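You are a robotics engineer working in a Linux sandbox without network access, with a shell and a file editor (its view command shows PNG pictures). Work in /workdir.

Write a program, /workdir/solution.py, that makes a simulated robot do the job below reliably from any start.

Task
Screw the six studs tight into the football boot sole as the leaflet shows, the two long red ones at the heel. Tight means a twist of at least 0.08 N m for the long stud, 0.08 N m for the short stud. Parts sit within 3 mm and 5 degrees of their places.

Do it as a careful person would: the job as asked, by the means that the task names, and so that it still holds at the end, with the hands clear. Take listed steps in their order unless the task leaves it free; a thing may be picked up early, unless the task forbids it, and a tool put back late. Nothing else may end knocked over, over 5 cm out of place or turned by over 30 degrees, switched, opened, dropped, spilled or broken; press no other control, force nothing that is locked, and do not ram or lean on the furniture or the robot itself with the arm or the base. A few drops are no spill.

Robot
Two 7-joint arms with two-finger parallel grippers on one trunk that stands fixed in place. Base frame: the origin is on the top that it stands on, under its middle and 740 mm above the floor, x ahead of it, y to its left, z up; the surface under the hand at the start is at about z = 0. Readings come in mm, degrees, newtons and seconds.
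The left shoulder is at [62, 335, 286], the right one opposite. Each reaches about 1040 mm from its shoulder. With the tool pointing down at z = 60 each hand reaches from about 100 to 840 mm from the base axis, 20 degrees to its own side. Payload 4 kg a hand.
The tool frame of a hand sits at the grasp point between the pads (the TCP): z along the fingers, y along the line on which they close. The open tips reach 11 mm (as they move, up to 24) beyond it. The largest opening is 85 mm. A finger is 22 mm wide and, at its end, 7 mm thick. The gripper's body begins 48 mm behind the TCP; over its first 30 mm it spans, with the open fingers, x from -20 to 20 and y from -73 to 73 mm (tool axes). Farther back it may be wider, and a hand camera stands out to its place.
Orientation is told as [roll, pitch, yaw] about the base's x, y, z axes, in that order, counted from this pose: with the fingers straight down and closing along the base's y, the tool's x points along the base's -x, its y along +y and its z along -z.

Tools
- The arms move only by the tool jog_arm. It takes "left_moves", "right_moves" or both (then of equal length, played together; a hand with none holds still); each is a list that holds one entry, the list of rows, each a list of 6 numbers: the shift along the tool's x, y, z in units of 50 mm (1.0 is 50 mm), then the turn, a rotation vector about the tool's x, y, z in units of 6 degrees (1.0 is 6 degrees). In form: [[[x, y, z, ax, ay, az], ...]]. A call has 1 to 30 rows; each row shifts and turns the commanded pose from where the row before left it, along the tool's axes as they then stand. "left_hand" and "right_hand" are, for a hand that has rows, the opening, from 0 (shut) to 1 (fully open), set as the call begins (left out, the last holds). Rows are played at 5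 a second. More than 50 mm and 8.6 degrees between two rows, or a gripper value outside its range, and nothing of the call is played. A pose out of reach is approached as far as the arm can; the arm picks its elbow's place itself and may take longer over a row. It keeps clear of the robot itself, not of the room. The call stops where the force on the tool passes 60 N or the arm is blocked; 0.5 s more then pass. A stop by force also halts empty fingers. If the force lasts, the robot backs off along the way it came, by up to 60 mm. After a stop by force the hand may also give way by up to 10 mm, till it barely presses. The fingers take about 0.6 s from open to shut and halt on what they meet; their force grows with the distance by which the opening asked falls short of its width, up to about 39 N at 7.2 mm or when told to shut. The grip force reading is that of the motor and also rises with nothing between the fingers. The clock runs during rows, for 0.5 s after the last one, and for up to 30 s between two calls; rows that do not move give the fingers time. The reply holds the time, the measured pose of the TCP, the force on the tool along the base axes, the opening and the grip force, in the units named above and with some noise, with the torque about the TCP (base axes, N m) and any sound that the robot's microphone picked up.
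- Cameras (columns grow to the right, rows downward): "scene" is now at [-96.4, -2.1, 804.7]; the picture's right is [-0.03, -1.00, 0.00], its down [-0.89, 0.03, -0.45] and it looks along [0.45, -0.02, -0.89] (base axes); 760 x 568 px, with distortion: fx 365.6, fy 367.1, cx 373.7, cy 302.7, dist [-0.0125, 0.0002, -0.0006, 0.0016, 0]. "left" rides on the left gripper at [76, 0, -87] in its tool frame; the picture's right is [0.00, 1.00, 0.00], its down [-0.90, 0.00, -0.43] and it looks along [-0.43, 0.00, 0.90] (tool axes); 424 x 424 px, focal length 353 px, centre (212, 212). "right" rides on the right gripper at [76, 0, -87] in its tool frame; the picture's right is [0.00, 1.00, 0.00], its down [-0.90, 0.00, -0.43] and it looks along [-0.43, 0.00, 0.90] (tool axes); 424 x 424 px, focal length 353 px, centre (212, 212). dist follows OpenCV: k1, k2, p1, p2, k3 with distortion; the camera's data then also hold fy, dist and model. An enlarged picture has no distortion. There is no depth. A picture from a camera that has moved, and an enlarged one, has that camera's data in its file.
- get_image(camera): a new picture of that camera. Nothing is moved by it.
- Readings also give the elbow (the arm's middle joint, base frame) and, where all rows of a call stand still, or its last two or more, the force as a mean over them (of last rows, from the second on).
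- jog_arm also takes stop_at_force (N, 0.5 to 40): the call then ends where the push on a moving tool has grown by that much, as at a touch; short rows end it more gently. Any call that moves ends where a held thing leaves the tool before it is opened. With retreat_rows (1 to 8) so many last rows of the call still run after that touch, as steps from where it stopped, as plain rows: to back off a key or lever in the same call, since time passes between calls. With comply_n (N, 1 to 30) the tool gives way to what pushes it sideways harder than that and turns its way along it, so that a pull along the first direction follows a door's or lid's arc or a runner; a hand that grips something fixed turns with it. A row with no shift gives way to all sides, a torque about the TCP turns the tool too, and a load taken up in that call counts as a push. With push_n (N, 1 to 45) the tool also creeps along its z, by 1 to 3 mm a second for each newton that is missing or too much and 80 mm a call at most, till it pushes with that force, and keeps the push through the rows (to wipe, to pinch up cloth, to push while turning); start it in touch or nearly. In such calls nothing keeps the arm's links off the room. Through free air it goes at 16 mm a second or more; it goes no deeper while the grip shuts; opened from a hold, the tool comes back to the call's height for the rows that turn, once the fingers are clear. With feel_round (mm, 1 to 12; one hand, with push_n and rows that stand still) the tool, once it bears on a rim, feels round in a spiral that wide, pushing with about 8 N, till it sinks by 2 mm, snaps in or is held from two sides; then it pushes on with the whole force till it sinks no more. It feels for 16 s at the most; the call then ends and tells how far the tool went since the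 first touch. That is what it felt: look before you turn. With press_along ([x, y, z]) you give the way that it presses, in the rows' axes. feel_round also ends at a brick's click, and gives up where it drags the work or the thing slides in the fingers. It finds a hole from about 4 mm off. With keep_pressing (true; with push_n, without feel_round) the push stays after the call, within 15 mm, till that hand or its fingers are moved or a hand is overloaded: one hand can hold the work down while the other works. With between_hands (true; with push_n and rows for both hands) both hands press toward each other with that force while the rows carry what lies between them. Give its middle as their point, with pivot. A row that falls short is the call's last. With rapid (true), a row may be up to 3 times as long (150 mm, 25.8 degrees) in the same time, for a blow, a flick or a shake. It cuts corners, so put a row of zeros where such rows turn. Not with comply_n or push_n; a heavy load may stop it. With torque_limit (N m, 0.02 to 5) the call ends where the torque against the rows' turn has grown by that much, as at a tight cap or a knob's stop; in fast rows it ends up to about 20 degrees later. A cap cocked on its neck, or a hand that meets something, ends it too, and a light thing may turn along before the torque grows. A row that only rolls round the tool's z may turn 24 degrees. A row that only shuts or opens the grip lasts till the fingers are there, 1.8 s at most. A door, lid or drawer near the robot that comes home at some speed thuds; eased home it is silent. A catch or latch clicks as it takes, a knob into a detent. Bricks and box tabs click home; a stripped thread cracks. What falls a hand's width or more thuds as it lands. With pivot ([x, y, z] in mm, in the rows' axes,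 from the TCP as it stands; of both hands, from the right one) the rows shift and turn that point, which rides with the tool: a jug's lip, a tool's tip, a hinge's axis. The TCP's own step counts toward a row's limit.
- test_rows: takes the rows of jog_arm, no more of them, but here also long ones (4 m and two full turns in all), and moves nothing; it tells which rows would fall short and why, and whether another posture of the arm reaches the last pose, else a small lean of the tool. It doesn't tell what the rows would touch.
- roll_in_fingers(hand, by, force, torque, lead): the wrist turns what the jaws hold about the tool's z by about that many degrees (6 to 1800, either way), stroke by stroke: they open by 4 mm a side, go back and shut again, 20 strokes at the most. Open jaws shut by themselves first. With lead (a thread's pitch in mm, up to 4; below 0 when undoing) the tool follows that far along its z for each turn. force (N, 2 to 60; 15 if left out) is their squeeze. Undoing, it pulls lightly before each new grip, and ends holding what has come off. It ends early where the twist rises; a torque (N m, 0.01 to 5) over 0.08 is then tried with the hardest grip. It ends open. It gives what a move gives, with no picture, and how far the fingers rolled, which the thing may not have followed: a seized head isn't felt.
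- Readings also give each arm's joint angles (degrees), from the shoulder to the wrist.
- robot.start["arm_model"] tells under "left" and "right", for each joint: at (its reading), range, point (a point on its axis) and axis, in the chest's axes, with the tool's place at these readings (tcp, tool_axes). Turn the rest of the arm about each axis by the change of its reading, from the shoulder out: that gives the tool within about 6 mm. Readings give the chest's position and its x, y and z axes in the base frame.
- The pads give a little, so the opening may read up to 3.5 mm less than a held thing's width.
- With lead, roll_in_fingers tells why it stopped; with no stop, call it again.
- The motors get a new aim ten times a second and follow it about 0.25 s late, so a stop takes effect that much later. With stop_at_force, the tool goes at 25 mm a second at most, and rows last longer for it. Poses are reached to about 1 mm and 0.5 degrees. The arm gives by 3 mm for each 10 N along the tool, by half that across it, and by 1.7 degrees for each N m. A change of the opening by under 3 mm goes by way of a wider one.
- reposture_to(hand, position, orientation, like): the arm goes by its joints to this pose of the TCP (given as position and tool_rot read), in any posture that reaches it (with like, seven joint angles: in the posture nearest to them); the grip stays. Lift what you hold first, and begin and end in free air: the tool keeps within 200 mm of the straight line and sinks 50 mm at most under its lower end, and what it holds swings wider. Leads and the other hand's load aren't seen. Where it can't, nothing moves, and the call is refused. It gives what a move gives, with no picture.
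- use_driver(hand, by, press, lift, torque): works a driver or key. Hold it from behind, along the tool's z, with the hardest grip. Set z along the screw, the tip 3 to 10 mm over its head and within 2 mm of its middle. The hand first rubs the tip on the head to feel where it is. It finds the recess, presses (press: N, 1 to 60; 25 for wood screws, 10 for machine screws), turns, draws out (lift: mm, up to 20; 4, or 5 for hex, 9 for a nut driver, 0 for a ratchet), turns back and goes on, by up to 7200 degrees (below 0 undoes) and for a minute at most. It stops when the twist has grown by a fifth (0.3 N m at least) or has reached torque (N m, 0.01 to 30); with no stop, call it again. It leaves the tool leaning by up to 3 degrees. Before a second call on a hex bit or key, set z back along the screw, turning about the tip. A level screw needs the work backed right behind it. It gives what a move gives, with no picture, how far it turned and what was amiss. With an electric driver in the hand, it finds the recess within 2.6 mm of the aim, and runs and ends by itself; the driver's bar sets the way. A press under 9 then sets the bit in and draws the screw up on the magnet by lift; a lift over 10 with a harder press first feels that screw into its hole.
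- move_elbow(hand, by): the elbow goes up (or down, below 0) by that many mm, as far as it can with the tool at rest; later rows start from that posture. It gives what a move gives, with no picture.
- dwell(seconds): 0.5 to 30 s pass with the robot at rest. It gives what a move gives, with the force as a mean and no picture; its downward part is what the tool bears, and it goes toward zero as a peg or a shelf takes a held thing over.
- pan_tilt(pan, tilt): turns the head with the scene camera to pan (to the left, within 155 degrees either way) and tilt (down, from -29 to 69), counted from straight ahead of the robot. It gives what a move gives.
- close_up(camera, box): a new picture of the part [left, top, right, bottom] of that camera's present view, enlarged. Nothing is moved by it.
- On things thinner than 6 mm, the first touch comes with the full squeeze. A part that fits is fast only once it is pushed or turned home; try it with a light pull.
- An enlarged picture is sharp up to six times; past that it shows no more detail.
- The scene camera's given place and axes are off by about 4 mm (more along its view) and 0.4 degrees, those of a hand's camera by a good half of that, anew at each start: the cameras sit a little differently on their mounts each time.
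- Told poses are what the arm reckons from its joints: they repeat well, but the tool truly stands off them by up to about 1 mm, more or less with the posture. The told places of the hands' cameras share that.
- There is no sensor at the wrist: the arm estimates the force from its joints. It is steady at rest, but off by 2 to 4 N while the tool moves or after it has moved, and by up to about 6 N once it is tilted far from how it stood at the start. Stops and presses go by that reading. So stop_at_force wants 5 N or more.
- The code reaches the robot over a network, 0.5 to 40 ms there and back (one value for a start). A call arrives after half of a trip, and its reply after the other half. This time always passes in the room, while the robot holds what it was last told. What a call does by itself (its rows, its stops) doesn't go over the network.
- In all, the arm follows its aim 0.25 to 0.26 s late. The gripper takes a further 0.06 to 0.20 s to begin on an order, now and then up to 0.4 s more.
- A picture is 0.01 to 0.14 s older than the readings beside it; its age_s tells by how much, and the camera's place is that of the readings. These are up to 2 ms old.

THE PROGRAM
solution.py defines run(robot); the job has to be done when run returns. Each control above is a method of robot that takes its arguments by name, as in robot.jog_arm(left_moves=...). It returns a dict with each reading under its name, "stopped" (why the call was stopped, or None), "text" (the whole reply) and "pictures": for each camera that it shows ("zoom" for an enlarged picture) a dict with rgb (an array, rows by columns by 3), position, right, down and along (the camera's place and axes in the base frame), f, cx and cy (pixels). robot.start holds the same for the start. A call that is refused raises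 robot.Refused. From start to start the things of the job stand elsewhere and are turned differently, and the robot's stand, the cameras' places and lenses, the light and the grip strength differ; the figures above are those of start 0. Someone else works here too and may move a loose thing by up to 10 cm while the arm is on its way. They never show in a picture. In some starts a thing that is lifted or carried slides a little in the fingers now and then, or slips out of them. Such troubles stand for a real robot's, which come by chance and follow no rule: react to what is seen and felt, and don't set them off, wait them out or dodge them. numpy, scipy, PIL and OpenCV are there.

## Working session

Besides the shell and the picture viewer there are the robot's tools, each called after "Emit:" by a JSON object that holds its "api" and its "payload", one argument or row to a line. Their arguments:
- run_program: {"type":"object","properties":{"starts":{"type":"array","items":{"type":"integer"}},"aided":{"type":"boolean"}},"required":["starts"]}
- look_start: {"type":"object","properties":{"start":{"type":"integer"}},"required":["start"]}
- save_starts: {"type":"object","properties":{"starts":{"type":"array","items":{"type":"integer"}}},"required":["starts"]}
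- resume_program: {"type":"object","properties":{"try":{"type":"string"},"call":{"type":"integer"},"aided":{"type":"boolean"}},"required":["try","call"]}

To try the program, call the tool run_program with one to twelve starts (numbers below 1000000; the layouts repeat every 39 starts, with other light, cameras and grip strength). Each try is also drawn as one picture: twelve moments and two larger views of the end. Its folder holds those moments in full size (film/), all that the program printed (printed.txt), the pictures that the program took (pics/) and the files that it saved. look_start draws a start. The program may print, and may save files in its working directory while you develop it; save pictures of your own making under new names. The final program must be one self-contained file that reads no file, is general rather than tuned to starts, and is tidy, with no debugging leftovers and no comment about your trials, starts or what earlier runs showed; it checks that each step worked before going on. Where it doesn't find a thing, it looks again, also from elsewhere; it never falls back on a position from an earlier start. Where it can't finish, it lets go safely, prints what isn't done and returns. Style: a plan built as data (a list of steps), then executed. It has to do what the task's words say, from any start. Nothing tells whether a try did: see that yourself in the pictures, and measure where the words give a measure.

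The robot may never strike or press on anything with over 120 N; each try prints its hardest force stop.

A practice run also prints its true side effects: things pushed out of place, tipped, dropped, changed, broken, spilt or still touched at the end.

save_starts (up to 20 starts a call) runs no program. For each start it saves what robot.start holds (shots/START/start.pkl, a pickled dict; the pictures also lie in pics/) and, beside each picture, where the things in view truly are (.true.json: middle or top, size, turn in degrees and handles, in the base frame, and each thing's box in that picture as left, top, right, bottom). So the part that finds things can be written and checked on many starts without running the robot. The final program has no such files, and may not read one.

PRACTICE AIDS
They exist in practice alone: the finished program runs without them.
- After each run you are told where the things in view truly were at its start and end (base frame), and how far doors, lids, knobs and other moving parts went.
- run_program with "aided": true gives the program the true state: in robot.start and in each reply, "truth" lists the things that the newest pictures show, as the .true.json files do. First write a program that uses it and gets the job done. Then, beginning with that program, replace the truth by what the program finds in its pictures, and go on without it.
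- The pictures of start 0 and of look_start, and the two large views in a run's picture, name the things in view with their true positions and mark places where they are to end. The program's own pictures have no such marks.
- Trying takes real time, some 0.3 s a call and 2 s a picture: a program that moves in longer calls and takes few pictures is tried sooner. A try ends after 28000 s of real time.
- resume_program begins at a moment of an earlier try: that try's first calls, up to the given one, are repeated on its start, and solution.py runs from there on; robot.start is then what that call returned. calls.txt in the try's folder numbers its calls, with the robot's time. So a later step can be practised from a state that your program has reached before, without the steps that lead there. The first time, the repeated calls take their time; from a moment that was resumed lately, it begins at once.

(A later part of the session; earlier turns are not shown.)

```bash
cd /workdir && ls runs runs/013_start0 && grep -v '^$' runs/013_start5/log.txt | sed -e 's/The joints allow a turn.*//' | cut -c1-260 | head -230
```

```text
runs:
002_start1
004_start0
005_start0
006_start0
007_start0
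008_start0
009_start0
010_start15
010_start2
010_start23
010_start7
011_start0
012_start0
013_start0
013_start5
013_start8

runs/013_start0:
calls.txt
film
film.png
fits.pkl
log.txt
pics
printed.txt
solution.py
views.pkl
    0.0 >> get_ready
    1.2    view 2 pads 0.71 [485.04 314.25 291.5 ] tilt 179.9 az 0 x 180.0 d [-0.06 -1.15  1.4 ] 0.0s
    1.2    camera left [-0.06  1.15  1.4 ]
    9.8    repo l [376.  328.9 809.9] tilt 59.9 F [-0.3, -0.1, -2.2] w 85.1  dq 0 q [ -0. -15.  -0.  45.  -0.  90.   0.]
   11.7    jog_ l [376.3 328.9 809.7] tilt 59.8 F [-0.3, 0.1, -2.1] w 26.3  left joints allow a turn about the tool's z of: [190.0, -190.0]
   11.7    view 3 pads 0.80 [ 431.93 -165.11  369.58] tilt 180.0 az -87 x -180.0 d [ 2.73 -0.51  0.38] 0.0s
   11.7    camera right [2.73 0.51 0.38]
   19.9    repo r [ 376.  -328.3  809.6] tilt 60.2 F [2.1, -0.9, -1.3] w 85.1  dq 1 q [ -1. -15.  -0.  45.  -1.  90.   0.]
   21.6    jog_ r [ 376.1 -328.3  809.5] tilt 60.2 F [1.7, -1.1, -1.0] w 26.0  right joints allow a turn about the tool's z of: [190.0, -190.0]
   21.6 >> survey
   22.6    view 5 sole 0.86 [255.72  99.06] -175.5
   22.6    view 6 sole 0.85 [255.79  99.07] -175.5
   22.6    view 5 boards [(0.65, array([216.91, 368.71]), np.float64(3.2))]
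   22.6    view 6 boards [(0.88, array([216.98, 368.88]), np.float64(3.3)), (0.89, array([ 244.78, -308.57]), np.float64(-0.4))]
   22.6    view 7 boards [(0.81, array([ 244.83, -308.64]), np.float64(-0.4))]
   22.6    view 5 spots [('long', 272, 499, 10), ('short', 204, 281, 19), ('short', 263, 409, 19)]
   22.6    view 6 spots [('long', 368, -340, 10), ('short', 204, 280, 19), ('short', 233, -183, 10)]
   22.6    view 7 spots [('long', 368, -340, 10), ('short', 233, -183, 10), ('short', 292, -398, 19)]
   22.6 >> seat long heel
   22.6 >> inspect
   26.7    repo r [571.2  73.  558.9] tilt 43.4 F [0.9, 1.1, -1.0] w 26.0  dq 2 q [ 32.  21.  -2.  50. -11.  68.  22.]
   28.9    repo r [287.2 413.6 138.8] tilt 29.9 F [0.5, -0.3, -1.5] w 26.0  dq 0 q [ 67.  56.   0.  54. -22.  46.  46.]
   29.9    view 8 boards [(0.61, array([219.99, 370.78]), np.float64(3.3))]
   29.9    view 8 spots [('long', 275, 500, 10), ('short', 268, 412, 19)]
   29.9    view 9 long 0.75 [274.89 500.57   4.85] tilt 0.2 az -33 x 41.2 d  0.4s
   29.9    loose [274.94 500.39   5.5 ] tilt 0.0 az -33 x 41.2
   29.9    direct 2.0 heel 2 0.6s
   29.9    planned left 1.5 [ 4.87  0.   29.09] slant -20.0 spin 30.0
   29.9 >> pick
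   34.2    repo r [570.   74.7 558.4] tilt 43.3 F [2.6, -0.6, -1.3] w 26.0  dq 0 q [ 33.  20.  -0.  50. -11.  67.  23.]
   37.2    repo r [ 376.1 -328.9  809.9] tilt 59.8 F [0.0, 0.3, 0.5] w 26.0  dq 0 q [  0. -15.   0.  44.  -0.  90.   0.]
   39.7    repo l [497.9 462.2 439. ] tilt 23.4 F [-2.4, -1.4, -2.0] w 26.3  dq 6 q [-6.  3.  6. 83.  8. 71. 15.]
   42.0    repo l [280.2 499.2 131.6] tilt 19.9 F [0.8, -0.2, -1.9] w 26.3  dq 1 q [-22.  22.   1. 121.  16.  53.  30.]
   45.7    jog_ l [279.4 498.   62.1] tilt 20.1 F [0.8, -0.2, -0.6] w 26.3  left joints allow a turn about the tool's z of: [210.0, -310.0]
   45.7    view 10 long 0.78 [275.66 499.45   4.87] tilt 0.3 az 144 x 40.8 d [ 0.72 -0.94 -0.63] 0.0s
   46.9    jog_ l [281.4 497.9  62.3] tilt 20.1 F [1.0, 0.0, -0.5] w 26.3  left joints allow a turn about the tool's z of: [210.0, -310.0]
   48.6    jog_ l [280.5 496.9  42.7] tilt 20.1 F [0.2, -0.8, 1.0] w 26.3  left joints allow a turn about the tool's z of: [210.0, -300.0]
   50.1    jog_ l [281.3 497.5  34.2] tilt 19.7 F [2.6, -0.2, -0.4] w 26.3  left joints allow a turn about the tool's z of: [200.0, -290.0]
   51.8    jog_ l [281.3 497.5  34.1] tilt 19.7 F [2.7, -0.3, -0.3] w 14.8  left joints allow a turn about the tool's z of: [200.0, -290.0]
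   53.3    jog_ l [281.2 498.2  77.4] tilt 19.7 F [1.2, 0.5, -0.7] w 14.8  left joints allow a turn about the tool's z of: [210.0, -310.0]
   53.3    view 11 long 0.74 [274.44 500.2   47.31] tilt 0.8 az 169 x 96.8 d [-1.41  0.15 -1.17] 0.1s
   53.3    load [ 3.51  0.3  30.7 ] slant -20.5 side 0.1
   53.3 >> set_in heel 1
   55.1    jog_ l [281.3 497.7 131.6] tilt 19.7 F [1.3, 0.3, -1.6] w 14.8  left joints allow a turn about the tool's z of: [210.0, -310.0]
   58.2    repo l [360.8 127.3 135.3] tilt 20.4 F [1.6, 0.4, -1.8] w 14.8  dq 1 q [ 27.  33.  -1. 100.  -8.  67. -18.]
   59.7    jog_ l [361.3 128.4 120.6] tilt 20.4 F [1.6, 0.0, -1.0] w 14.8  left joints allow a turn about the tool's z of: [270.0, -220.0]
   59.7    view 12 long 0.76 [353.33 128.86  90.13] tilt 0.3 az 159 x 110.3 d [-0.56  0.1  -0.47] 0.1s
   59.7    load [ 3.15  0.25 31.34] slant -20.7 side 0.0
   59.7    view 13 socket 0.91 [356.74 128.93  57.04] tilt 0.0 az 19 x 0.0 d [ 2.97  0.86 -0.96] 0.0s
   61.0    jog_ l [365.7 128.  123.6] tilt 20.9 F [3.0, -1.3, -1.7] w 14.8  left joints allow a turn about the tool's z of: [270.0, -220.0]
   62.7    jog_ l [364.6 127.9 104.4] tilt 20.8 F [1.4, -2.3, -2.6] w 14.8  left joints allow a turn about the tool's z of: [270.0, -220.0]
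   64.2    jog_ l [365.6 128.7  95.3] tilt 20.8 F [1.6, -1.0, -2.3] w 14.8  left joints allow a turn about the tool's z of: [270.0, -220.0]
   67.1    jog_ l [362.3 124.2  91.4] tilt 20.7 F [-2.0, -0.1, -2.5] w 14.8  left joints allow a turn about the tool's z of: [230.0, -250.0]
   68.6    jog_ l [364.  124.2  92.3] tilt 20.7 F [0.5, 0.3, -1.8] w 26.0  left joints allow a turn about the tool's z of: [230.0, -250.0]
   69.9    jog_ l [363.7 123.9 120.3] tilt 20.7 F [1.3, 1.0, -0.9] w 26.0  left joints allow a turn about the tool's z of: [230.0, -250.0]
   69.9    view 14 long 0.77 [357.03 128.36  62.22] tilt 0.4 az 121 x 19.5 d [-0.13 -0.53  1.72] 0.1s
   69.9 >> tighten long heel
   71.1    jog_ l [363.9 123.9 132.1] tilt 20.7 F [1.7, 0.3, -0.9] w 26.0  left joints allow a turn about the tool's z of: [230.0, -250.0]
   72.5    repo l [377.  204.3 142.5] tilt 21.5 F [2.0, -0.3, -1.3] w 26.0  dq 0 q [ 30.  30.  -2. 105.  13.  64. -11.]
   74.3    repo l [357.1 128.6 134.1] tilt 0.2 F [0.9, -1.4, -1.1] w 26.0  dq 0 q [ 34.  21.  -0. 117.   0.  42. -34.]
   75.9    jog_ l [356.4 128.5 118.4] tilt 0.3 F [-0.9, -0.8, 0.8] w 26.0  left joints allow a turn about the tool's z of: [280.0, -210.0]
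   75.9    view 15 long 0.79 [357.42 128.68  62.74] tilt 0.3 az 140 x 19.4 d [0.39 0.32 2.24] 0.1s
   77.1    jog_ l [356.9 128.3 129.8] tilt 0.3 F [-1.1, -0.1, -0.5] w 26.0  left joints allow a turn about the tool's z of: [280.0, -210.0]
   78.8    repo l [357.3 128.4 134.4] tilt 0.1 F [0.2, -0.9, -0.4] w 26.0  dq 1 q [ 35.  21.   1. 117.  -0.  42. -53.]
   80.3    jog_ l [357.2 129.  118.2] tilt 0.1 F [-0.6, -0.6, 0.1] w 26.0  left joints allow a turn about the tool's z of: [300.0, -190.0]
   81.4    jog_ l [357.3 129.  118.3] tilt 0.4 F [0.5, -0.7, -0.6] w 26.0  left joints allow a turn about the tool's z of: [300.0, -190.0]
   83.1    jog_ l [357.4 128.2  99.3] tilt 0.1 F [1.0, -0.5, -1.0] w 26.0  left joints allow a turn about the tool's z of: [300.0, -190.0]
   84.6    jog_ l [357.7 129.3  90.9] tilt 0.1 F [-0.1, -0.1, 0.2] w 26.0  left joints allow a turn about the tool's z of: [300.0, -190.0]
  147.3    roll l [356.4 129.3  89.1] tilt 0.3 F [0.3, -0.1, -1.5] w 22.7  fingers rolled: 1000.0 strokes: 6
  148.6    jog_ l [356.4 129.3  89.1] tilt 0.3 F [0.2, -0.3, -1.4] w 25.5  left joints allow a turn about the tool's z of: [20.0, -360.0]
  149.9    jog_ l [356.4 129.7 117. ] tilt 0.3 F [-0.2, -0.2, -0.9] w 26.0  left joints allow a turn about the tool's z of: [20.0, -360.0]
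  151.0    jog_ l [356.  129.6 129.3] tilt 0.3 F [-0.1, -0.6, -0.4] w 26.0  left joints allow a turn about the tool's z of: [20.0, -360.0]
  157.1    repo l [192.5   6.1 160.5] tilt 4.2 F [-0.5, -0.3, -0.1] w 26.0  dq 1 q [ 26.  26. -51. 115.  21.  50.  62.]
  163.7    repo l [357.4 128.6 133.5] tilt 0.1 F [0.3, -0.2, 0.1] w 26.0  dq 1 q [ 34.  21.   1. 117.  -0.  42. -53.]
  165.1    jog_ l [357.7 128.6 119.2] tilt 0.1 F [-0.1, -0.2, -0.7] w 25.5  left joints allow a turn about the tool's z of: [300.0, -190.0]
  165.1    view 16 long 0.78 [357.56 129.04  60.65] tilt 0.2 az 145 x 39.3 d [0.14 0.37 0.15] 0.1s
  166.3    jog_ l [357.6 128.9 129.3] tilt 0.1 F [0.6, -0.8, -0.6] w 26.0  left joints allow a turn about the tool's z of: [300.0, -190.0]
  168.1    repo l [358.1 128.9 131.8] tilt 0.1 F [0.8, 0.1, -0.8] w 25.5  dq 1 q [ 35.  21.   1. 118.  -1.  41. -72.]
  169.6    jog_ l [357.1 128.9 116.7] tilt 0.1 F [-0.6, 0.4, 0.4] w 25.5  left joints allow a turn about the tool's z of: [320.0, -170.0]
  170.7    jog_ l [357.1 128.9 116.8] tilt 0.1 F [-0.6, 0.3, 0.4] w 25.5  left joints allow a turn about the tool's z of: [320.0, -170.0]
  172.4    jog_ l [357.2 129.5  96.5] tilt 0.1 F [-0.3, -1.3, -0.4] w 26.0  left joints allow a turn about the tool's z of: [320.0, -170.0]
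  173.7    jog_ l [357.6 129.4  89.2] tilt 0.0 F [0.3, -0.5, -1.2] w 25.5  left joints allow a turn about the tool's z of: [320.0, -170.0]
  237.1    roll l [356.7 129.   86.8] tilt 0.2 F [0.6, -0.7, 0.6] w 22.7  fingers rolled: 1020.0 strokes: 6
  238.4    jog_ l [356.7 129.   86.8] tilt 0.2 F [0.7, -0.5, 0.6] w 26.0  left joints allow a turn about the tool's z of: [20.0, -360.0]
  239.7    jog_ l [356.7 129.1 114.1] tilt 0.2 F [0.0, 0.0, -0.3] w 26.0  left joints allow a turn about the tool's z of: [20.0, -360.0]
  241.0    jog_ l [356.3 128.5 129.5] tilt 0.2 F [-0.4, -1.0, -0.3] w 26.0  left joints allow a turn about the tool's z of: [20.0, -360.0]
  247.4    repo l [334.3   8.7 170.8] tilt 6.9 F [-1.0, 0.6, -1.6] w 26.0  dq 1 q [ 12.  29. -49. 108.  25.  48.  56.]
  254.6    repo l [357.2 128.7 132. ] tilt 0.0 F [-0.7, -0.2, -1.1] w 26.0  dq 1 q [ 34.  21.   1. 118.  -0.  41. -73.]
  256.1    jog_ l [357.7 129.4 116.4] tilt 0.0 F [0.8, -0.2, -0.4] w 26.0  left joints allow a turn about the tool's z of: [320.0, -170.0]
  256.1    view 17 long 0.76 [357.22 129.29  58.4 ] tilt 0.1 az 107 x 39.5 d [-0.34  0.25 -2.1 ] 0.1s
  257.3    jog_ l [357.1 129.9 129.4] tilt 0.0 F [1.5, -0.3, 0.0] w 26.0  left joints allow a turn about the tool's z of: [320.0, -170.0]
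  258.8    jog_ l [357.5 128.6 114.4] tilt 0.0 F [0.5, 1.1, -0.7] w 26.0  left joints allow a turn about the tool's z of: [320.0, -170.0]
  259.9    jog_ l [357.6 129.5 114.6] tilt 0.0 F [1.1, 0.5, -0.9] w 26.0  left joints allow a turn about the tool's z of: [320.0, -170.0]
  261.6    jog_ l [356.9 129.7  95.1] tilt 0.0 F [2.3, -0.7, 0.1] w 26.0  left joints allow a turn about the tool's z of: [320.0, -170.0]
  263.1    jog_ l [357.4 128.7  86.4] tilt 0.0 F [1.9, -0.4, 0.3] w 26.0  left joints allow a turn about the tool's z of: [320.0, -170.0]
  278.6    roll l [356.6 129.2  86.5] tilt 0.4 F [0.6, -0.3, -0.4] w 22.7 the twist at the wrist rose to the torque asked for fingers rolled: 96.0 strokes: 3 stopped: the twist at the wrist rose to the torque asked for
  279.9    jog_ l [356.5 129.2  86.5] tilt 0.4 F [0.4, -0.4, -0.7] w 26.0  left joints allow a turn about the tool's z of: [270.0, -220.0]
  281.2    jog_ l [356.8 129.3 114.1] tilt 0.4 F [0.8, 0.4, -1.1] w 26.0  left joints allow a turn about the tool's z of: [270.0, -220.0]
  282.5    jog_ l [357.1 129.1 129.8] tilt 0.4 F [1.0, -0.6, 0.3] w 26.0  left joints allow a turn about the tool's z of: [270.0, -220.0]
  285.3    repo l [357.3 129.2 129.5] tilt 0.1 F [0.3, -0.1, 0.5] w 26.0  dq 0 q [ 34.  21.   0. 118.  -0.  41. -73.]
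  286.8    jog_ l [357.  129.6 114.4] tilt 0.1 F [0.7, -0.6, -2.0] w 26.0  left joints allow a turn about the tool's z of: [320.0, -170.0]
  286.8    view 18 long 0.75 [357.46 129.46  58.06] tilt 0.1 az 98 x 54.3 d [ 0.24  0.17 -2.44] 0.1s
  286.8 >> seat long heel
  286.8 >> inspect
  288.2    jog_ l [356.5 129.8 130. ] tilt 0.1 F [-0.2, -0.8, -0.6] w 26.0  left joints allow a turn about the tool's z of: [320.0, -170.0]
  291.0    repo l [530.  186.6 467.1] tilt 30.0 F [-0.8, -0.8, -2.0] w 26.0  dq 2 q [ 18.   3.   2.  82.  -0.  65. -36.]
  293.5    repo l [375.6 329.3 810.2] tilt 60.1 F [-2.0, 0.5, -0.6] w 26.0  dq 1 q [  1. -15.   1.  45.   0.  90.   0.]
  298.1    repo r [ 362.5 -350.1  164.7] tilt 0.2 F [2.2, 0.9, 0.6] w 26.0  dq 0 q [ -4.  11.   0. 124.  -0.  44.  64.]
  299.1    view 19 boards [(0.77, array([ 246.85, -305.4 ]), np.float64(-0.5))]
  299.1    view 19 spots [('long', 368, -337, 10)]
  299.1    view 20 long 0.68 [ 368.07 -336.9     4.33] tilt 0.3 az 51 x 5.8 d  0.4s
  299.1    loose [ 368.25 -336.62    5.5 ] tilt 0.0 az -129 x 5.8
  299.1    direct 1.0 heel 2 0.5s
  299.1    planned right 0.9 [ 0.    0.   27.97] slant 0.0 spin 30.0
  299.1 >> pick
  303.0    repo r [ 367.9 -336.7  129.6] tilt 0.1 F [1.1, 0.7, -0.3] w 26.0  dq 2 q [ 36.  20.  47. 128. -23.  41.  93.]
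  306.6    jog_ r [ 368.9 -336.6   61.6] tilt 0.1 F [1.0, 0.0, -0.3] w 26.0  right joints allow a turn about the tool's z of: [320.0, -180.0]
  306.6    view 21 long 0.72 [ 368.16 -336.71    5.09] tilt 0.1 az 32 x 6.1 d [-0.1  -0.09 -0.41] 0.0s
  307.7    jog_ r [ 368.1 -336.5   61.5] tilt 0.2 F [1.5, -0.7, -0.6] w 26.0  right joints allow a turn about the tool's z of: [320.0, -180.0]
  309.4    jog_ r [ 367.7 -336.9   41.1] tilt 0.1 F [0.7, -0.5, -1.2] w 26.0  right joints allow a turn about the tool's z of: [320.0, -180.0]
  310.7    jog_ r [ 368.6 -336.9   33.2] tilt 0.2 F [0.4, -0.5, -0.8] w 26.0  right joints allow a turn about the tool's z of: [320.0, -180.0]
  312.2    jog_ r [ 368.5 -336.9   33.1] tilt 0.3 F [0.4, -0.3, -0.8] w 14.8  right joints allow a turn about the tool's z of: [320.0, -180.0]
  313.7    jog_ r [ 368.9 -336.3   76.5] tilt 0.2 F [0.7, 0.7, -0.4] w 14.8  right joints allow a turn about the tool's z of: [320.0, -180.0]
  313.7    view 22 long 0.67 [ 368.57 -337.71   46.25] tilt 1.5 az 163 x 5.0 d [-0.08 -1.69 -2.44] 0.1s
  313.7    load [-1.42  0.39 30.24] slant -0.2 side -1.7
  313.7 >> set_in heel 2
  315.6    jog_ r [ 368.8 -336.6  129.7] tilt 0.2 F [-0.1, 0.2, -1.1] w 14.8  right joints allow a turn about the tool's z of: [330.0, -200.0]
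  318.6    repo r [357.9  90.  135.8] tilt 1.5 F [0.7, -0.9, -1.2] w 14.8  dq 1 q [ 55.  38.  -0.  86.   2.  57. 135.]
  320.1    jog_ r [359.5  88.8 120.8] tilt 1.8 F [1.1, -0.4, -0.5] w 14.8  right joints allow a turn about the tool's z of: [360.0, -80.0]
  320.1    view 23 long 0.75 [361.26  88.35  89.4 ] tilt 0.8 az 29 x 130.5 d [ 0.31 -0.15 -1.16] 0.1s
  320.1    load [-1.69  0.21 31.41] slant -0.7 side -1.5
  320.1    view 24 socket 0.75 [359.59  88.69  56.82] tilt 0.0 az 157 x 0.0 d [-1.01 -0.39 -1.18] 0.0s
  321.3    jog_ r [357.   88.9 124.3] tilt 2.0 F [0.9, -0.7, 0.4] w 14.8  right joints allow a turn about the tool's z of: [360.0, -80.0]
  323.0    jog_ r [356.9  88.6 104.8] tilt 1.7 F [0.8, -0.5, -0.3] w 14.8  right joints allow a turn about the tool's z of: [360.0, -80.0]
  324.5    jog_ r [357.1  88.7  96.6] tilt 1.7 F [3.2, -0.1, 0.2] w 14.8  right joints allow a turn about the tool's z of: [360.0, -80.0]
  327.6    jog_ r [358.3  90.5  93.1] tilt 1.7 F [2.1, -2.1, 0.2] w 14.8  right joints allow a turn about the tool's z of: [320.0, -120.0]
  329.1    jog_ r [358.1  90.6  93.6] tilt 1.7 F [1.3, -0.8, 0.2] w 26.0  right joints allow a turn about the tool's z of: [320.0, -120.0]
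  330.4    jog_ r [358.6  90.2 121.3] tilt 1.7 F [0.7, -2.1, 0.3] w 26.0  right joints allow a turn about the tool's z of: [320.0, -120.0]
  330.4    view 25 long 0.72 [359.17  89.63  62.47] tilt 0.7 az -7 x 35.6 d [-0.12  0.98  1.97] 0.1s
  330.4 >> tighten long heel
  331.7    jog_ r [358.1  90.9 130.2] tilt 1.7 F [1.5, -2.0, -0.1] w 26.0  right joints allow a turn about the tool's z of: [320.0, -120.0]
  333.4    repo r [358.5  89.9 133.5] tilt 0.2 F [1.3, -0.5, -1.4] w 26.0  dq 0 q [ 55.  37.   0.  87.  -0.  56. 126.]
  334.9    jog_ r [359.6  89.6 118.7] tilt 0.4 F [0.7, -1.5, 0.2] w 26.0  right joints allow a turn about the tool's z of: [350.0, -90.0]
  334.9    view 26 long 0.70 [359.3   89.09  62.33] tilt 0.8 az 11 x 35.7 d [ 0.13 -0.54  1.83] 0.1s
  336.1    jog_ r [359.4  89.4 129.5] tilt 0.4 F [1.3, -1.1, -0.9] w 26.0  right joints allow a turn about the tool's z of: [350.0, -90.0]
  338.1    repo r [359.2  89.3 133.9] tilt 0.2 F [1.8, -0.7, -2.2] w 26.0  dq 2 q [ 53.  38.  -2.  87.   2.  56. 100.]
  339.7    jog_ r [359.  89. 118.] tilt 0.1 F [1.0, -1.3, 0.2] w 26.0  right joints allow a turn about the tool's z of: [320.0, -120.0]
  340.8    jog_ r [359.   89.  118.1] tilt 0.1 F [0.9, -1.2, 0.2] w 26.0  right joints allow a turn about the tool's z of: [320.0, -120.0]
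  342.4    jog_ r [359.4  89.4  98.9] tilt 0.1 F [0.7, 1.1, -0.5] w 26.0  right joints allow a turn about the tool's z of: [320.0, -120.0]
  343.9    jog_ r [359.8  88.9  90.4] tilt 0.1 F [1.0, 0.7, -0.2] w 26.0  right joints allow a turn about the tool's z of: [320.0, -120.0]
  407.1    roll r [360.3  89.1  88.3] tilt 0.3 F [0.0, -0.6, -0.9] w 22.7  fingers rolled: 1020.0 strokes: 6
  408.4    jog_ r [360.3  89.   88.3] tilt 0.3 F [0.2, -0.5, -0.6] w 26.0  right joints allow a turn about the tool's z of: [20.0, -360.0]
  409.6    jog_ r [360.1  88.8 116.2] tilt 0.3 F [-0.2, -0.9, -1.2] w 26.0  right joints allow a turn about the tool's z of: [20.0, -360.0]
  410.8    jog_ r [360.   89.5 129.5] tilt 0.2 F [0.8, -0.3, -0.6] w 26.0  right joints allow a turn about the tool's z of: [20.0, -360.0]
  421.5    repo r [371.7 170.5 170.6] tilt 11.7 F [1.6, -1.1, -1.0] w 26.0  dq 4 q [ 61.  38.  11.  80. -16.  53.  30.]
  425.7    repo r [358.7  89.6 133.6] tilt 0.1 F [0.6, -0.8, 0.2] w 26.0  dq 3 q [ 53.  37.  -3.  87.   2.  56. 100.]
  427.2    jog_ r [359.5  88.9 118.3] tilt 0.1 F [1.3, -2.0, -0.4] w 26.0  right joints allow a turn about the tool's z of: [320.0, -120.0]
  427.2    view 27 long 0.71 [359.19  89.39  60.25] tilt 0.6 az -3 x 35.7 d [-0.11  0.31 -0.25] 0.1s
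  428.4    jog_ r [360.2  88.6 129.5] tilt 0.1 F [0.7, -1.4, 0.1] w 26.0  right joints allow a turn about the tool's z of: [320.0, -120.0]
  429.1    repo r [358.8  89.8 131.7] tilt 0.1 F [0.7, -1.7, -0.2] w 26.0  dq 3 q [ 53.  38.  -3.  87.   2.  55. 100.]
  430.6    jog_ r [359.1  89.7 116.3] tilt 0.1 F [0.4, -1.7, 0.0] w 26.0  right joints allow a turn about the tool's z of: [320.0, -120.0]
  431.8    jog_ r [359.1  88.5 116.1] tilt 0.4 F [0.6, -1.8, -0.2] w 26.0  right joints allow a turn about the tool's z of: [320.0, -120.0]
  433.4    jog_ r [359.2  90.1  96.6] tilt 0.1 F [0.6, -0.3, 0.4] w 26.0  right joints allow a turn about the tool's z of: [320.0, -120.0]
  434.9    jog_ r [359.4  89.9  88.5] tilt 0.4 F [0.7, 0.0, 0.2] w 26.0  right joints allow a turn about the tool's z of: [320.0, -120.0]
  498.4    roll r [360.6  89.4  84.7] tilt 0.6 F [0.7, -0.3, -1.4] w 22.7  fingers rolled: 1020.0 strokes: 6
  499.6    jog_ r [360.6  89.4  84.7] tilt 0.6 F [0.6, -0.4, -1.5] w 26.0  right joints allow a turn about the tool's z of: [20.0, -360.0]
  500.9    jog_ r [361.3  89.2 113. ] tilt 0.6 F [1.6, 0.0, 0.3] w 26.0  right joints allow a turn about the tool's z of: [20.0, -360.0]
  502.2    jog_ r [361.   89.4 129.5] tilt 0.6 F [1.1, 0.2, -1.0] w 26.0  right joints allow a turn about the tool's z of: [20.0, -360.0]
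  509.5    repo r [363.4  86.  155.1] tilt 1.8 F [1.0, -0.3, -0.2] w 26.0  dq 2 q [ 67.  36.  23.  87. -18.  60. -40.]
  517.2    repo r [358.6  89.9 131.2] tilt 0.1 F [0.8, -0.2, -0.1] w 26.0  dq 3 q [ 53.  38.  -3.  87.   2.  56. 100.]
  518.7    jog_ r [359.5  89.4 116.9] tilt 0.1 F [0.6, 0.1, 0.4] w 26.0  right joints allow a turn about the tool's z of: [320.0, -120.0]
  518.7    view 28 long 0.65 [359.13  89.35  58.29] tilt 0.5 az 0 x 36.0 d [-0.06 -0.04 -2.21] 0.1s
  519.9    jog_ r [359.6  89.  129.2] tilt 0.0 F [1.6, -1.3, 1.0] w 26.0  right joints allow a turn about the tool's z of: [320.0, -120.0]
  520.7    repo r [359.3  90.2 130. ] tilt 0.0 F [1.6, -1.1, 1.1] w 26.0  dq 3 q [ 53.  38.  -3.  87.   2.  55. 100.]
  522.2    jog_ r [358.2  89.1 113.7] tilt 0.1 F [1.1, -1.5, 1.1] w 25.5  right joints allow a turn about the tool's z of: [320.0, -120.0]
  523.3    jog_ r [359.5  89.4 114.9] tilt 0.1 F [0.7, -0.9, -0.3] w 26.0  right joints allow a turn about the tool's z of: [320.0, -120.0]
  525.0    jog_ r [359.1  88.9  94. ] tilt 0.2 F [1.0, -1.0, 0.8] w 26.0  right joints allow a turn about the tool's z of: [330.0, -120.0]
  526.3    jog_ r [359.   89.8  86.8] tilt 0.2 F [1.0, -1.4, -0.1] w 26.0  right joints allow a turn about the tool's z of: [330.0, -120.0]
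  541.8    roll r [360.   88.4  86.6] tilt 0.3 F [1.2, -0.7, 1.1] w 22.7 the twist at the wrist rose to the torque asked for fingers rolled: 98.0 strokes: 3 stopped: the twist at the wrist rose to the torque asked for
  543.1    jog_ r [360.   88.4  86.6] tilt 0.3 F [1.1, -0.8, 1.1] w 26.0  right joints allow a turn about the tool's z of: [260.0, -180.0]
  544.4    jog_ r [359.7  88.2 115.1] tilt 0.3 F [0.2, -0.2, -1.0] w 26.0  right joints allow a turn about the tool's z of: [260.0, -180.0]
  545.5    jog_ r [360.1  88.2 129.2] tilt 0.3 F [1.4, -0.2, 0.2] w 26.0  right joints allow a turn about the tool's z of: [260.0, -180.0]
  549.1    repo r [358.5  90.2 129.8] tilt 0.1 F [-0.5, -1.3, -0.9] w 26.0  dq 2 q [ 53.  38.  -2.  87.   2.  55. 100.]
  550.6    jog_ r [359.1  88.8 114.2] tilt 0.1 F [-0.5, -0.5, -0.4] w 26.0  right joints allow a turn about the tool's z of: [320.0, -120.0]
  550.6    view 29 long 0.65 [359.22  88.98  57.82] tilt 0.4 az -3 x 35.7 d [ 0.09 -0.37 -2.68] 0.1s
  550.6 >> seat short middle
  550.6 >> inspect
  552.0    jog_ r [359.8  88.5 129.9] tilt 0.1 F [-0.1, 0.0, -1.5] w 26.0  right joints allow a turn about the tool's z of: [320.0, -120.0]
  554.2    repo r [326.7 236.  154.1] tilt 28.2 F [1.2, -1.7, -0.6] w 26.0  dq 2 q [ 49.  50.  -4.  64. -27.  68. 104.]
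  555.6    repo r [285.6 251.4 148.5] tilt 29.9 F [0.9, -0.8, -1.7] w 26.0  dq 1 q [ 55.  56.   1.  53. -30.  81. 113.]
  556.6    view 30 boards [(0.75, array([218.82, 370.58]), np.float64(3.2))]
  556.6    view 30 spots [('short', 206, 282, 19), ('short', 263, 409, 19), ('short', 100, 326, 10)]
  556.6    view 31 short 0.76 [205.95 282.68  15.72] tilt 0.5 az -8 x -1.6 d  0.4s
  556.6    loose [205.72 282.79  14.5 ] tilt 0.0 az -8 x -1.6
  556.6    direct 1.5 middle 1 0.7s
  556.6    planned right 1.3 [-0.33 -0.   28.21] slant 5.0 spin 30.0
  556.6 >> pick
  559.5    repo r [263.6 290.6 168.4] tilt 21.2 F [1.1, -1.2, -0.6] w 26.0  dq 2 q [ 62.  52.  -1.  54. -21.  73.  96.]
  562.8    repo r [206.6 281.4 130.8] tilt 5.1 F [-0.5, -1.3, -0.4] w 26.0  dq 2 q [75. 49.  2. 64. -5. 64. 46.]
  566.0    jog_ r [207.1 280.5  70.7] tilt 5.1 F [0.0, -0.3, 1.5] w 26.0  right joints allow a turn about the tool's z of: [250.0, -160.0]
  566.0    view 32 short 0.76 [206.56 283.24  15.02] tilt 0.3 az 125 x -1.5 d [0.85 0.45 0.52] 0.0s
  567.2    jog_ r [207.1 280.5  70.9] tilt 5.1 F [0.0, -0.4, 1.2] w 26.0  right joints allow a turn about the tool's z of: [250.0, -160.0]
  568.9    jog_ r [208.  281.7  50.5] tilt 4.8 F [0.8, -0.4, -0.3] w 26.0  right joints allow a turn about the tool's z of: [250.0, -160.0]
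  570.2    jog_ r [207.4 281.2  42.7] tilt 4.7 F [0.7, 0.1, -0.6] w 26.0  right joints allow a turn about the tool's z of: [250.0, -160.0]
  571.9    jog_ r [207.4 281.2  42.9] tilt 4.7 F [0.8, 0.1, -0.1] w 14.8  right joints allow a turn about the tool's z of: [250.0, -160.0]
  573.4    jog_ r [207.6 281.4  85.8] tilt 4.7 F [0.9, 0.6, -0.8] w 14.8  right joints allow a turn about the tool's z of: [250.0, -160.0]
  573.4    view 33 short 0.64 [206.74 283.12  56.97] tilt 0.4 az -62 x -1.4 d [-0.08 -0.21 -0.69] 0.1s
  573.4    load [-0.44  0.21 28.89] slant 4.3 side -0.3
  573.4 >> set_in middle 1
  575.1    jog_ r [207.5 281.  130. ] tilt 4.7 F [0.1, -1.0, 0.6] w 14.8  right joints allow a turn about the tool's z of: [250.0, -160.0]
  577.2    repo r [222.3 128.4 134.9] tilt 4.2 F [-0.1, -0.9, 0.2] w 14.8  dq 2 q [66. 34. -2. 94. -4. 51. 74.]
  578.8    jog_ r [221.1 129.1 118.8] tilt 4.3 F [0.4, 0.1, -0.4] w 14.8  right joints allow a turn about the tool's z of: [280.0, -160.0]
  578.8    view 34 short 0.53 [220.56 129.38  87.22] tilt 1.0 az -13 x 16.9 d [ 0.7  -0.92 -2.73] 0.1s
  578.8    load [-1.78 -0.03 31.53] slant 3.4 side 0.3
  580.0    jog_ r [220.8 128.9 130.4] tilt 4.3 F [0.3, -0.3, -1.9] w 14.8  right joints allow a turn about the tool's z of: [280.0, -160.0]
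  580.8    repo r [220.2 129.5 138.1] tilt 3.6 F [0.7, -1.1, -0.3] w 14.8  dq 3 q [66. 33. -3. 94. -2. 51. 75.]
  582.3    jog_ r [220.4 129.8 121.4] tilt 3.2 F [1.7, -1.3, -0.4] w 14.8  right joints allow a turn about the tool's z of: [270.0, -150.0]
  582.3    view 35 short 0.57 [220.53 130.06  89.94] tilt 0.4 az -162 x 22.7 d [-0.03  0.07  0.12] 0.1s
  582.3    load [-1.71  0.01 31.41] slant 3.4 side 0.2
  582.3    view 36 socket 0.78 [220.91 130.18  57.15] tilt 0.0 az 140 x 0.0 d [ 0.27  0.65 -0.85] 0.0s
  583.6    jog_ r [221.3 129.9 124.5] tilt 3.3 F [1.0, -0.8, -2.0] w 14.8  right joints allow a turn about the tool's z of: [270.0, -150.0]
  585.3    jog_ r [221.1 130.  104.6] tilt 3.6 F [0.0, -0.5, -0.2] w 14.8  right joints allow a turn about the tool's z of: [270.0, -150.0]
  586.6    jog_ r [220.6 129.7  97.5] tilt 3.6 F [0.8, -0.9, 0.2] w 14.8  right joints allow a turn about the tool's z of: [260.0, -150.0]
  589.7    jog_ r [221.  130.1  91.5] tilt 3.1 F [2.0, -0.8, -5.5] w 14.8  right joints allow a turn about the tool's z of: [210.0, -190.0]
  591.6    jog_ r [221.  130.   91.4] tilt 3.1 F [0.7, -0.6, 0.3] w 26.0  right joints allow a turn about the tool's z of: [210.0, -190.0]
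  592.9    jog_ r [221.1 130.3 120.8] tilt 3.1 F [0.6, -0.4, -0.2] w 26.0  right joints allow a turn about the tool's z of: [220.0, -190.0]
  592.9    view 37 short 0.69 [221.04 130.7   62.9 ] tilt 0.2 az -52 x 47.8 d [0.29 0.4  2.4 ] 0.1s
  592.9 >> tighten short middle
  594.2    jog_ r [221.1 130.  130.5] tilt 3.3 F [2.2, -0.3, 0.0] w 26.0  right joints allow a turn about the tool's z of: [230.0, -190.0]
  595.4    repo r [221.2 130.9 133.5] tilt 0.2 F [2.0, -1.2, -1.2] w 26.0  dq 1 q [70. 34. -1. 93.  1. 53. 49.]
```

```bash
cd /workdir && cat dev/lib.py dev/world.py dev/mont.py build.sh
```

```text
import pickle, glob, json, time, sys, os
for _f in sorted(glob.glob('/workdir/src/*.py')): exec(compile(open(_f).read(),_f,'exec'))
np.set_printoptions(precision=2,suppress=True,linewidth=170)
def tool_of(l,h): return frame(l[h+'_position'],Rotation.from_euler('xyz',l[h+'_tool_rot'],degrees=True).as_matrix()@FINGERS_DOWN)
def overlay(v,items,sc=1,text=''):
    im=(255*(v.rgb[...,::-1]/255.)**.7).astype(np.uint8); im=cv2.resize(im,None,fx=sc,fy=sc,interpolation=cv2.INTER_AREA if sc<1 else cv2.INTER_CUBIC)
    for shape,pose,*b in items:
        for u in (v.project(carry(pose,shape.seen(pose,v.eye,*b)[:,:3]))+.5)*sc-.5: cv2.circle(im,(int(u[0]*16),int(u[1]*16)),12,(0,255,0),-1,cv2.LINE_AA,4)
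    cv2.putText(im,text,(3,14),0,.45,(0,255,255)); return im
def sheet(ims,cols,name='/workdir/pics/m.png'):
    ims=list(ims)+[ims[0]*0]*(-len(ims)%cols); cv2.imwrite(name,np.vstack([np.hstack(ims[i:i+cols]) for i in range(0,len(ims),cols)]))
def start_view(s):
    d=pickle.load(open(f'/workdir/shots/{s}/start.pkl','rb')); p=dict(d['pictures']['scene'])
    K=np.array([[p['f'],0,p['cx']-.5],[0,p.get('fy',p['f']),p['cy']-.5],[0,0,1]]); N=K.copy(); N[1,1]=N[0,0]
    p['rgb']=cv2.undistort(p['rgb'],K,np.array(p.get('dist',[0]*5),float),None,N)
    return View(p,p['position']), json.load(open(f'/workdir/shots/{s}/pics/000_scene.true.json'))['things']
exec(open('/workdir/dev/lib.py').read())
def truth_things(s):
    T=json.load(open(f'/workdir/shots/{s}/pics/000_scene.true.json'))['things']
    for h in HANDS:
        for t in json.load(open(f'/workdir/shots/{s}/pics/000_{h}.true.json'))['things']:
            if not any(t['name']==u['name'] and t['centre']==u['centre'] for u in T): T.append(t)
    return T
def truth_stud(t,rng):
    kind=t['name'].split()[0]; R=turn(2,rng.uniform(0,360))@turn(1,t['tilt'])@turn(2,90) if t['tilt'] else turn(2,t['yaw'])
    P=frame(t['centre'],R)@frame([0,0,-(HEX_TOP[kind]+3-5.5)/2])
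    pts=carry(P,np.vstack([STUD_SHAPES[kind].edges[:,:3],[[0,0,-5.5],[0,0,HEX_TOP[kind]+3]]])); z=pts[:,2].min(); lv=np.array([0,9,15.5]); P[2,3]+=lv[np.abs(lv-z).argmin()]-z
    return Stud(kind,P,True)
def truth_world(s):
    v,_=start_view(s); T=truth_things(s); rng=np.random.default_rng(s); room=Room()
    room.corner=v.search(TABLE_SHAPE,flat_poses(np.arange(560,900,10),np.arange(400,860,10)),10,[10,10,.1,.1,.1,1])[1][:3,3]; X,Y,_=room.corner
    room.leaflet=v.search(LEAFLET_SHAPE,flat_poses(np.arange(X-400,X-120,12),np.arange(Y-1000,Y-190,14),np.arange(-15,16,3)),14,[10,10,.1,.1,.1,3])[1]
    for t in T:
        if t['name']=='boot sole': room.sole=frame([*t['centre'][:2],0],turn(2,t['yaw']))
        if 'board' in t['name']: room.boards.append(frame([*t['centre'][:2],0],turn(2,t['yaw']+90)))
        if t['name'].endswith('stud'): room.studs.append(truth_stud(t,rng))
    d=pickle.load(open(f'/workdir/shots/{s}/start.pkl','rb'))
    arms={h:Arm(d['arm_model'][h],np.array(d['chest position'])) for h in HANDS}; J={h:PARKED for h in HANDS}
    return room,Planner(arms,room,lambda h:J[h]),J,d
import cv2,numpy as np,glob,sys
# usage: mont.py dir cols size idx...
d,cols,size=sys.argv[1],int(sys.argv[2]),int(sys.argv[3])
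f=sorted(glob.glob(d+'/pics/*.png'))[3:] if not d.endswith('*') else sorted(glob.glob(d))
if len(sys.argv)>4: f=eval('f['+sys.argv[4]+']')
ims=[]
for x in f:
    im=cv2.imread(x); s=size/max(im.shape[:2]); im=cv2.resize(im,None,fx=s,fy=s,interpolation=cv2.INTER_AREA)
    o=np.zeros((size,size,3),np.uint8); o[:im.shape[0],:im.shape[1]]=im; cv2.putText(o,x.split('/')[-1][:-4],(3,12),0,.4,(0,255,255)); ims.append(o)
ims+=[ims[0]*0]*(-len(ims)%cols)
cv2.imwrite('/workdir/pics/m.png',np.vstack([np.hstack(ims[i:i+cols]) for i in range(0,len(ims),cols)]))
#!/bin/bash
cd /workdir; cat src/*.py "$@" > solution.py; python3 -m pyflakes solution.py 2>/dev/null; python3 -c "import ast;ast.parse(open('solution.py').read())"
```

```bash
cd /workdir && f(){ grep -v '^$' $1 | sed -E -e 's/(left|right) joints allow a turn.*//' ; }; f runs/013_start8/log.txt | grep -E '>>|!!|view|roll|load|planned|Error' | cut -c1-200 | head -120
```

```text
    0.0 >> get_ready
    1.1    view 2 pads 0.42 [440.64 133.67 301.69] tilt 180.0 az 78 x 180.0 d [ 1.14 -2.13  0.19] 0.0s
    9.4    view 3 pads 0.47 [376.02 331.2  807.91] tilt 120.0 az 0 x -0.2 d [-0.08  2.6  -1.89] 0.0s
   11.4    view 4 pads 0.39 [ 456.   -294.23  266.93] tilt 179.9 az 0 x 179.9 d [-0.6   0.97  1.63] 0.0s
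   18.8    view 5 pads 0.48 [ 375.71 -328.75  810.88] tilt 120.1 az -0 x -0.3 d [-0.59  0.45  1.28] 0.0s
   20.7 >> survey
   21.7    view 7 sole 0.8 [344.7   63.39] -173.8
   21.7    view 8 sole 0.81 [344.71  63.36] -173.8
   21.7    view 7 boards [(0.77, array([302.67, 311.25]), np.float64(-6.5))]
   21.7    view 8 boards [(0.82, array([ 298.  , -353.34]), np.float64(-0.3)), (0.83, array([302.64, 311.49]), np.float64(-6.5))]
   21.7    view 9 boards [(0.79, array([ 298.05, -353.28]), np.float64(-0.3))]
   21.7    view 7 spots [('long', 229, 393, 19), ('short', 309, 329, 19), ('short', 169, 307, 10)]
   21.7    view 8 spots [('long', 374, -324, 19), ('short', 309, 330, 19), ('short', 169, 308, 10), ('short', 196, -369, 10), ('short', 186, -305, 10)]
   21.7    view 9 spots [('long', 374, -324, 19), ('short', 195, -368, 10), ('short', 186, -305, 10)]
   21.7 >> seat long heel
   21.7 >> inspect
   30.3    view 10 boards [(0.39, array([301.13, 316.13]), np.float64(-6.2))]
   30.3    view 10 sole 0.23 [261.56 293.09] -81.9
   30.3    view 10 spots [('long', 228, 399, 19), ('short', 308, 334, 19), ('short', 165, 312, 10), ('short', 99, 315, 10)]
   30.3    view 11 long 0.73 [228.15 400.35  18.09] tilt 0.4 az -142 x 28.0 d  0.4s
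   30.3    planned right 1.5 [-6.78  0.   28.36] slant 10.0 spin 30.0
   30.3 >> pick
   38.3    view 12 long 0.69 [227.79 401.04  17.41] tilt 0.4 az -138 x 28.4 d [-0.12 -0.3   2.9 ] 0.0s
   46.4    view 13 long 0.66 [228.3  399.89  58.06] tilt 2.4 az -90 x 27.9 d [ 0.33 -0.34 -0.5 ] 0.1s
   46.4    load [-7.52  0.48 29.5 ] slant 7.2 side 0.1
   46.4 >> set_in heel 1
   52.6    view 14 long 0.64 [442.86  95.1   89.28] tilt 3.8 az -92 x 40.1 d [ 0.29 -0.26 -1.12] 0.1s
   52.6    load [-7.96  0.71 30.58] slant 3.4 side -0.6
   52.6    view 15 socket 0.77 [441.22 100.83  60.34] tilt 0.0 az 174 x -0.0 d [-0.62  5.53  2.34] 0.0s
   62.7    view 16 long 0.80 [442.74 101.19  65.67] tilt 0.6 az -139 x 4.9 d [1.43 0.82 5.17] 0.1s
   62.7 >> tighten long heel
   66.9    view 17 long 0.77 [442.88 101.1   65.47] tilt 0.6 az -147 x 64.8 d [ 0.14 -0.08  4.97] 0.1s
  136.0    roll r [441.6  99.5  91.7] tilt 0.6 F [-1.5, -0.9, 0.4] w 22.7  fingers rolled: 930.0 strokes: 6
  152.1    view 18 long 0.76 [442.74 101.29  63.46] tilt 0.7 az -145 x 34.3 d [-0.14  0.18  2.96] 0.1s
  222.1    roll r [440.8  98.6  90.9] tilt 0.7 F [-0.4, -1.0, 0.3] w 22.7  fingers rolled: 890.0 strokes: 6
  236.2    view 19 long 0.68 [443.8  100.47  61.46] tilt 0.6 az 165 x 43.9 d [ 1.06 -0.81  0.96] 0.1s
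  272.9    roll r [441.4  98.9  90.5] tilt 0.8 F [-1.8, -1.2, 0.2] w 22.7 the twist at the wrist rose to the torque asked for fingers rolled: 306.0 strokes: 4 stopped: the twist at the wrist rose to t
  281.8    view 20 long 0.72 [443.59 100.7   60.88] tilt 0.5 az 176 x 40.6 d [-0.2   0.23  0.38] 0.1s
  300.5    roll r [443.4 100.8  88.9] tilt 0.3 F [-1.4, -0.9, 1.1] w 22.7 the twist at the wrist rose to the torque asked for fingers rolled: 2.0 strokes: 2 stopped: the twist at the wrist rose to the
  306.6    view 21 long 0.72 [443.83 100.25  60.92] tilt 0.5 az 173 x -19.3 d [ 0.23 -0.45  0.42] 0.1s
  325.0    roll r [443.3 100.9  89. ] tilt 0.3 F [-1.7, -1.7, -0.3] w 22.7 the twist at the wrist rose to the torque asked for fingers rolled: 2.0 strokes: 2 stopped: the twist at the wrist rose to th
  331.0    view 22 long 0.73 [443.86 100.41  60.87] tilt 0.5 az 170 x 40.6 d [0.03 0.16 0.37] 0.1s
  350.1    roll r [443.5 100.9  88.3] tilt 0.1 F [-1.1, -1.9, 0.2] w 22.7 the twist at the wrist rose to the torque asked for fingers rolled: 1.0 strokes: 2 stopped: the twist at the wrist rose to the
  352.7 !! the stud in the socket 'heel 1' does not come tight
  352.7 >> recover
  361.4 >> survey
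  362.4    view 24 sole 0.79 [345.12  63.79] -173.7
  362.4    view 25 sole 0.79 [345.15  63.76] -173.7
  362.4    view 24 boards [(0.78, array([302.68, 311.22]), np.float64(-6.5))]
  362.4    view 25 boards [(0.82, array([ 298.01, -353.34]), np.float64(-0.3)), (0.83, array([302.64, 311.51]), np.float64(-6.4))]
  362.4    view 26 boards [(0.8, array([ 298.05, -353.29]), np.float64(-0.3))]
  362.4    view 24 spots [('short', 309, 329, 19), ('short', 169, 307, 10)]
  362.4    view 25 spots [('long', 374, -324, 19), ('short', 309, 330, 19), ('short', 169, 308, 10), ('short', 196, -369, 10), ('short', 186, -305, 10)]
  362.4    view 26 spots [('long', 374, -324, 19), ('short', 195, -368, 10), ('short', 186, -304, 10)]
  362.4 >> tighten long heel
  369.6    view 27 long 0.67 [439.46 102.54  55.05] tilt 0.5 az 171 x 40.9 d [-2.73  6.66 -5.45] 0.1s
  389.0    roll l [439.4 100.1  84.1] tilt 0.3 F [2.2, 0.3, 0.0] w 22.7 the twist at the wrist rose to the torque asked for fingers rolled: 1.0 strokes: 2 stopped: the twist at the wrist rose to the t
  395.3    view 28 long 0.67 [440.43 103.18  55.16] tilt 0.3 az 175 x 40.6 d [ 0.96  0.65 -5.34] 0.1s
  395.3 >> seat long heel
  395.3 >> inspect
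  408.5    view 29 boards [(0.51, array([ 299.66, -350.48]), np.float64(0.1))]
  408.5    view 29 spots [('long', 375, -321, 19)]
  408.5    view 30 long 0.73 [ 375.42 -320.43   16.81] tilt 0.3 az 172 x 38.7 d  0.4s
  408.5    planned right 0.8 [ 0.    0.   27.97] slant -0.0 spin 30.0
  408.5 >> pick
  416.8    view 31 long 0.71 [ 375.69 -321.05   17.49] tilt 0.4 az 147 x 38.8 d [ 0.61 -0.14  2.99] 0.0s
  424.1    view 32 long 0.65 [ 375.48 -321.84   57.96] tilt 3.0 az -120 x 94.6 d [ 0.13 -0.98 -0.44] 0.1s
  424.1    load [-0.6   0.58 28.44] slant -2.6 side 0.8
  424.1 >> set_in heel 2
  432.4    view 33 long 0.72 [443.71  62.42  89.76] tilt 1.9 az 28 x 43.6 d [-0.98  0.36 -1.37] 0.1s
  432.4    load [-1.57  0.48 29.85] slant -1.3 side -0.6
  436.1    view 34 long 0.72 [444.1   63.23  89.46] tilt 0.3 az -169 x 40.2 d [-0.4   0.07 -0.83] 0.1s
  436.1    load [-1.95  0.56 30.69] slant -1.7 side -0.5
  436.1    view 35 socket 0.84 [448.31  57.31  60.14] tilt 0.0 az 37 x -0.0 d [ 3.47 -5.62  2.14] 0.0s
  446.4    view 36 long 0.74 [447.59  56.13  65.35] tilt 0.6 az 101 x 5.3 d [-0.2  -1.35  4.85] 0.1s
  446.4 >> tighten long heel
  460.4    view 37 long 0.66 [444.25  62.36  59.69] tilt 0.6 az 162 x 5.2 d [-3.34  6.23 -0.81] 0.1s
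  531.1    roll l [446.2  59.1  86.5] tilt 0.3 F [0.5, 0.8, 0.7] w 22.7  fingers rolled: 970.0 strokes: 6
  548.5    view 38 long 0.64 [444.23  62.47  57.44] tilt 0.5 az 176 x -4.6 d [-0.02  0.11 -3.06] 0.1s
  619.0    roll l [446.3  59.2  84.9] tilt 0.4 F [0.9, 0.2, -1.4] w 22.7  fingers rolled: 960.0 strokes: 6
  636.0    view 39 long 0.67 [444.7   62.83  55.43] tilt 0.4 az 164 x 55.2 d [ 0.47  0.36 -5.07] 0.1s
  660.5    roll l [446.  59.  84.] tilt 0.1 F [1.4, -0.9, -0.1] w 22.7 the twist at the wrist rose to the torque asked for fingers rolled: 176.0 strokes: 3 stopped: the twist at the wrist rose to the 
  673.0    view 40 long 0.63 [444.53  62.63  54.93] tilt 0.5 az 173 x 40.6 d [-0.17 -0.2  -5.57] 0.1s
  673.0 !! no stud shows in the socket 'heel 2'
  673.0 >> recover
  682.3 >> survey
  683.3    view 42 sole 0.78 [345.45  63.87] -173.7
  683.3    view 43 sole 0.78 [345.48  63.86] -173.7
  683.3    view 42 boards [(0.78, array([302.69, 311.21]), np.float64(-6.5))]
  683.3    view 43 boards [(0.84, array([ 297.99, -353.34]), np.float64(-0.3)), (0.82, array([302.63, 311.5 ]), np.float64(-6.4))]
  683.3    view 44 boards [(0.81, array([ 298.03, -353.3 ]), np.float64(-0.3))]
  683.3    view 42 spots [('short', 309, 329, 19), ('short', 169, 307, 10)]
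  683.3    view 43 spots [('short', 309, 330, 19), ('short', 169, 308, 10), ('short', 196, -369, 10), ('short', 186, -305, 10)]
  683.3    view 44 spots [('short', 195, -368, 10), ('short', 186, -304, 10)]
  683.3 >> tighten long heel
  691.7    view 45 long 0.67 [444.6   62.71  55.1 ] tilt 0.5 az 175 x 40.8 d [-2.39  6.95 -5.39] 0.1s
  711.3    roll l [443.9  60.6  84.2] tilt 0.2 F [0.7, 1.1, 0.6] w 22.7 the twist at the wrist rose to the torque asked for fingers rolled: 2.0 strokes: 2 stopped: the twist at the wrist rose to the t
  717.6    view 46 long 0.67 [445.71  63.17  55.04] tilt 0.3 az 155 x 40.9 d [ 1.11  0.46 -5.46] 0.1s
  717.6 >> seat short middle
  717.6 >> inspect
    JOB[0]=self; log('>>',name,*[x for x in a if isinstance(x,str)]); return old(self,*a,**k)
    self.inspect(cheapest(self.planner.viewpoint(hand, place, 250) for hand in HANDS), place, 55)
    JOB[0]=self; log('>>',name,*[x for x in a if isinstance(x,str)]); return old(self,*a,**k)
    self.note_boards(view)
    for _, pose in find_boards(view, self.room):
TypeError: can't multiply sequence by non-int of type 'numpy.bool'
```

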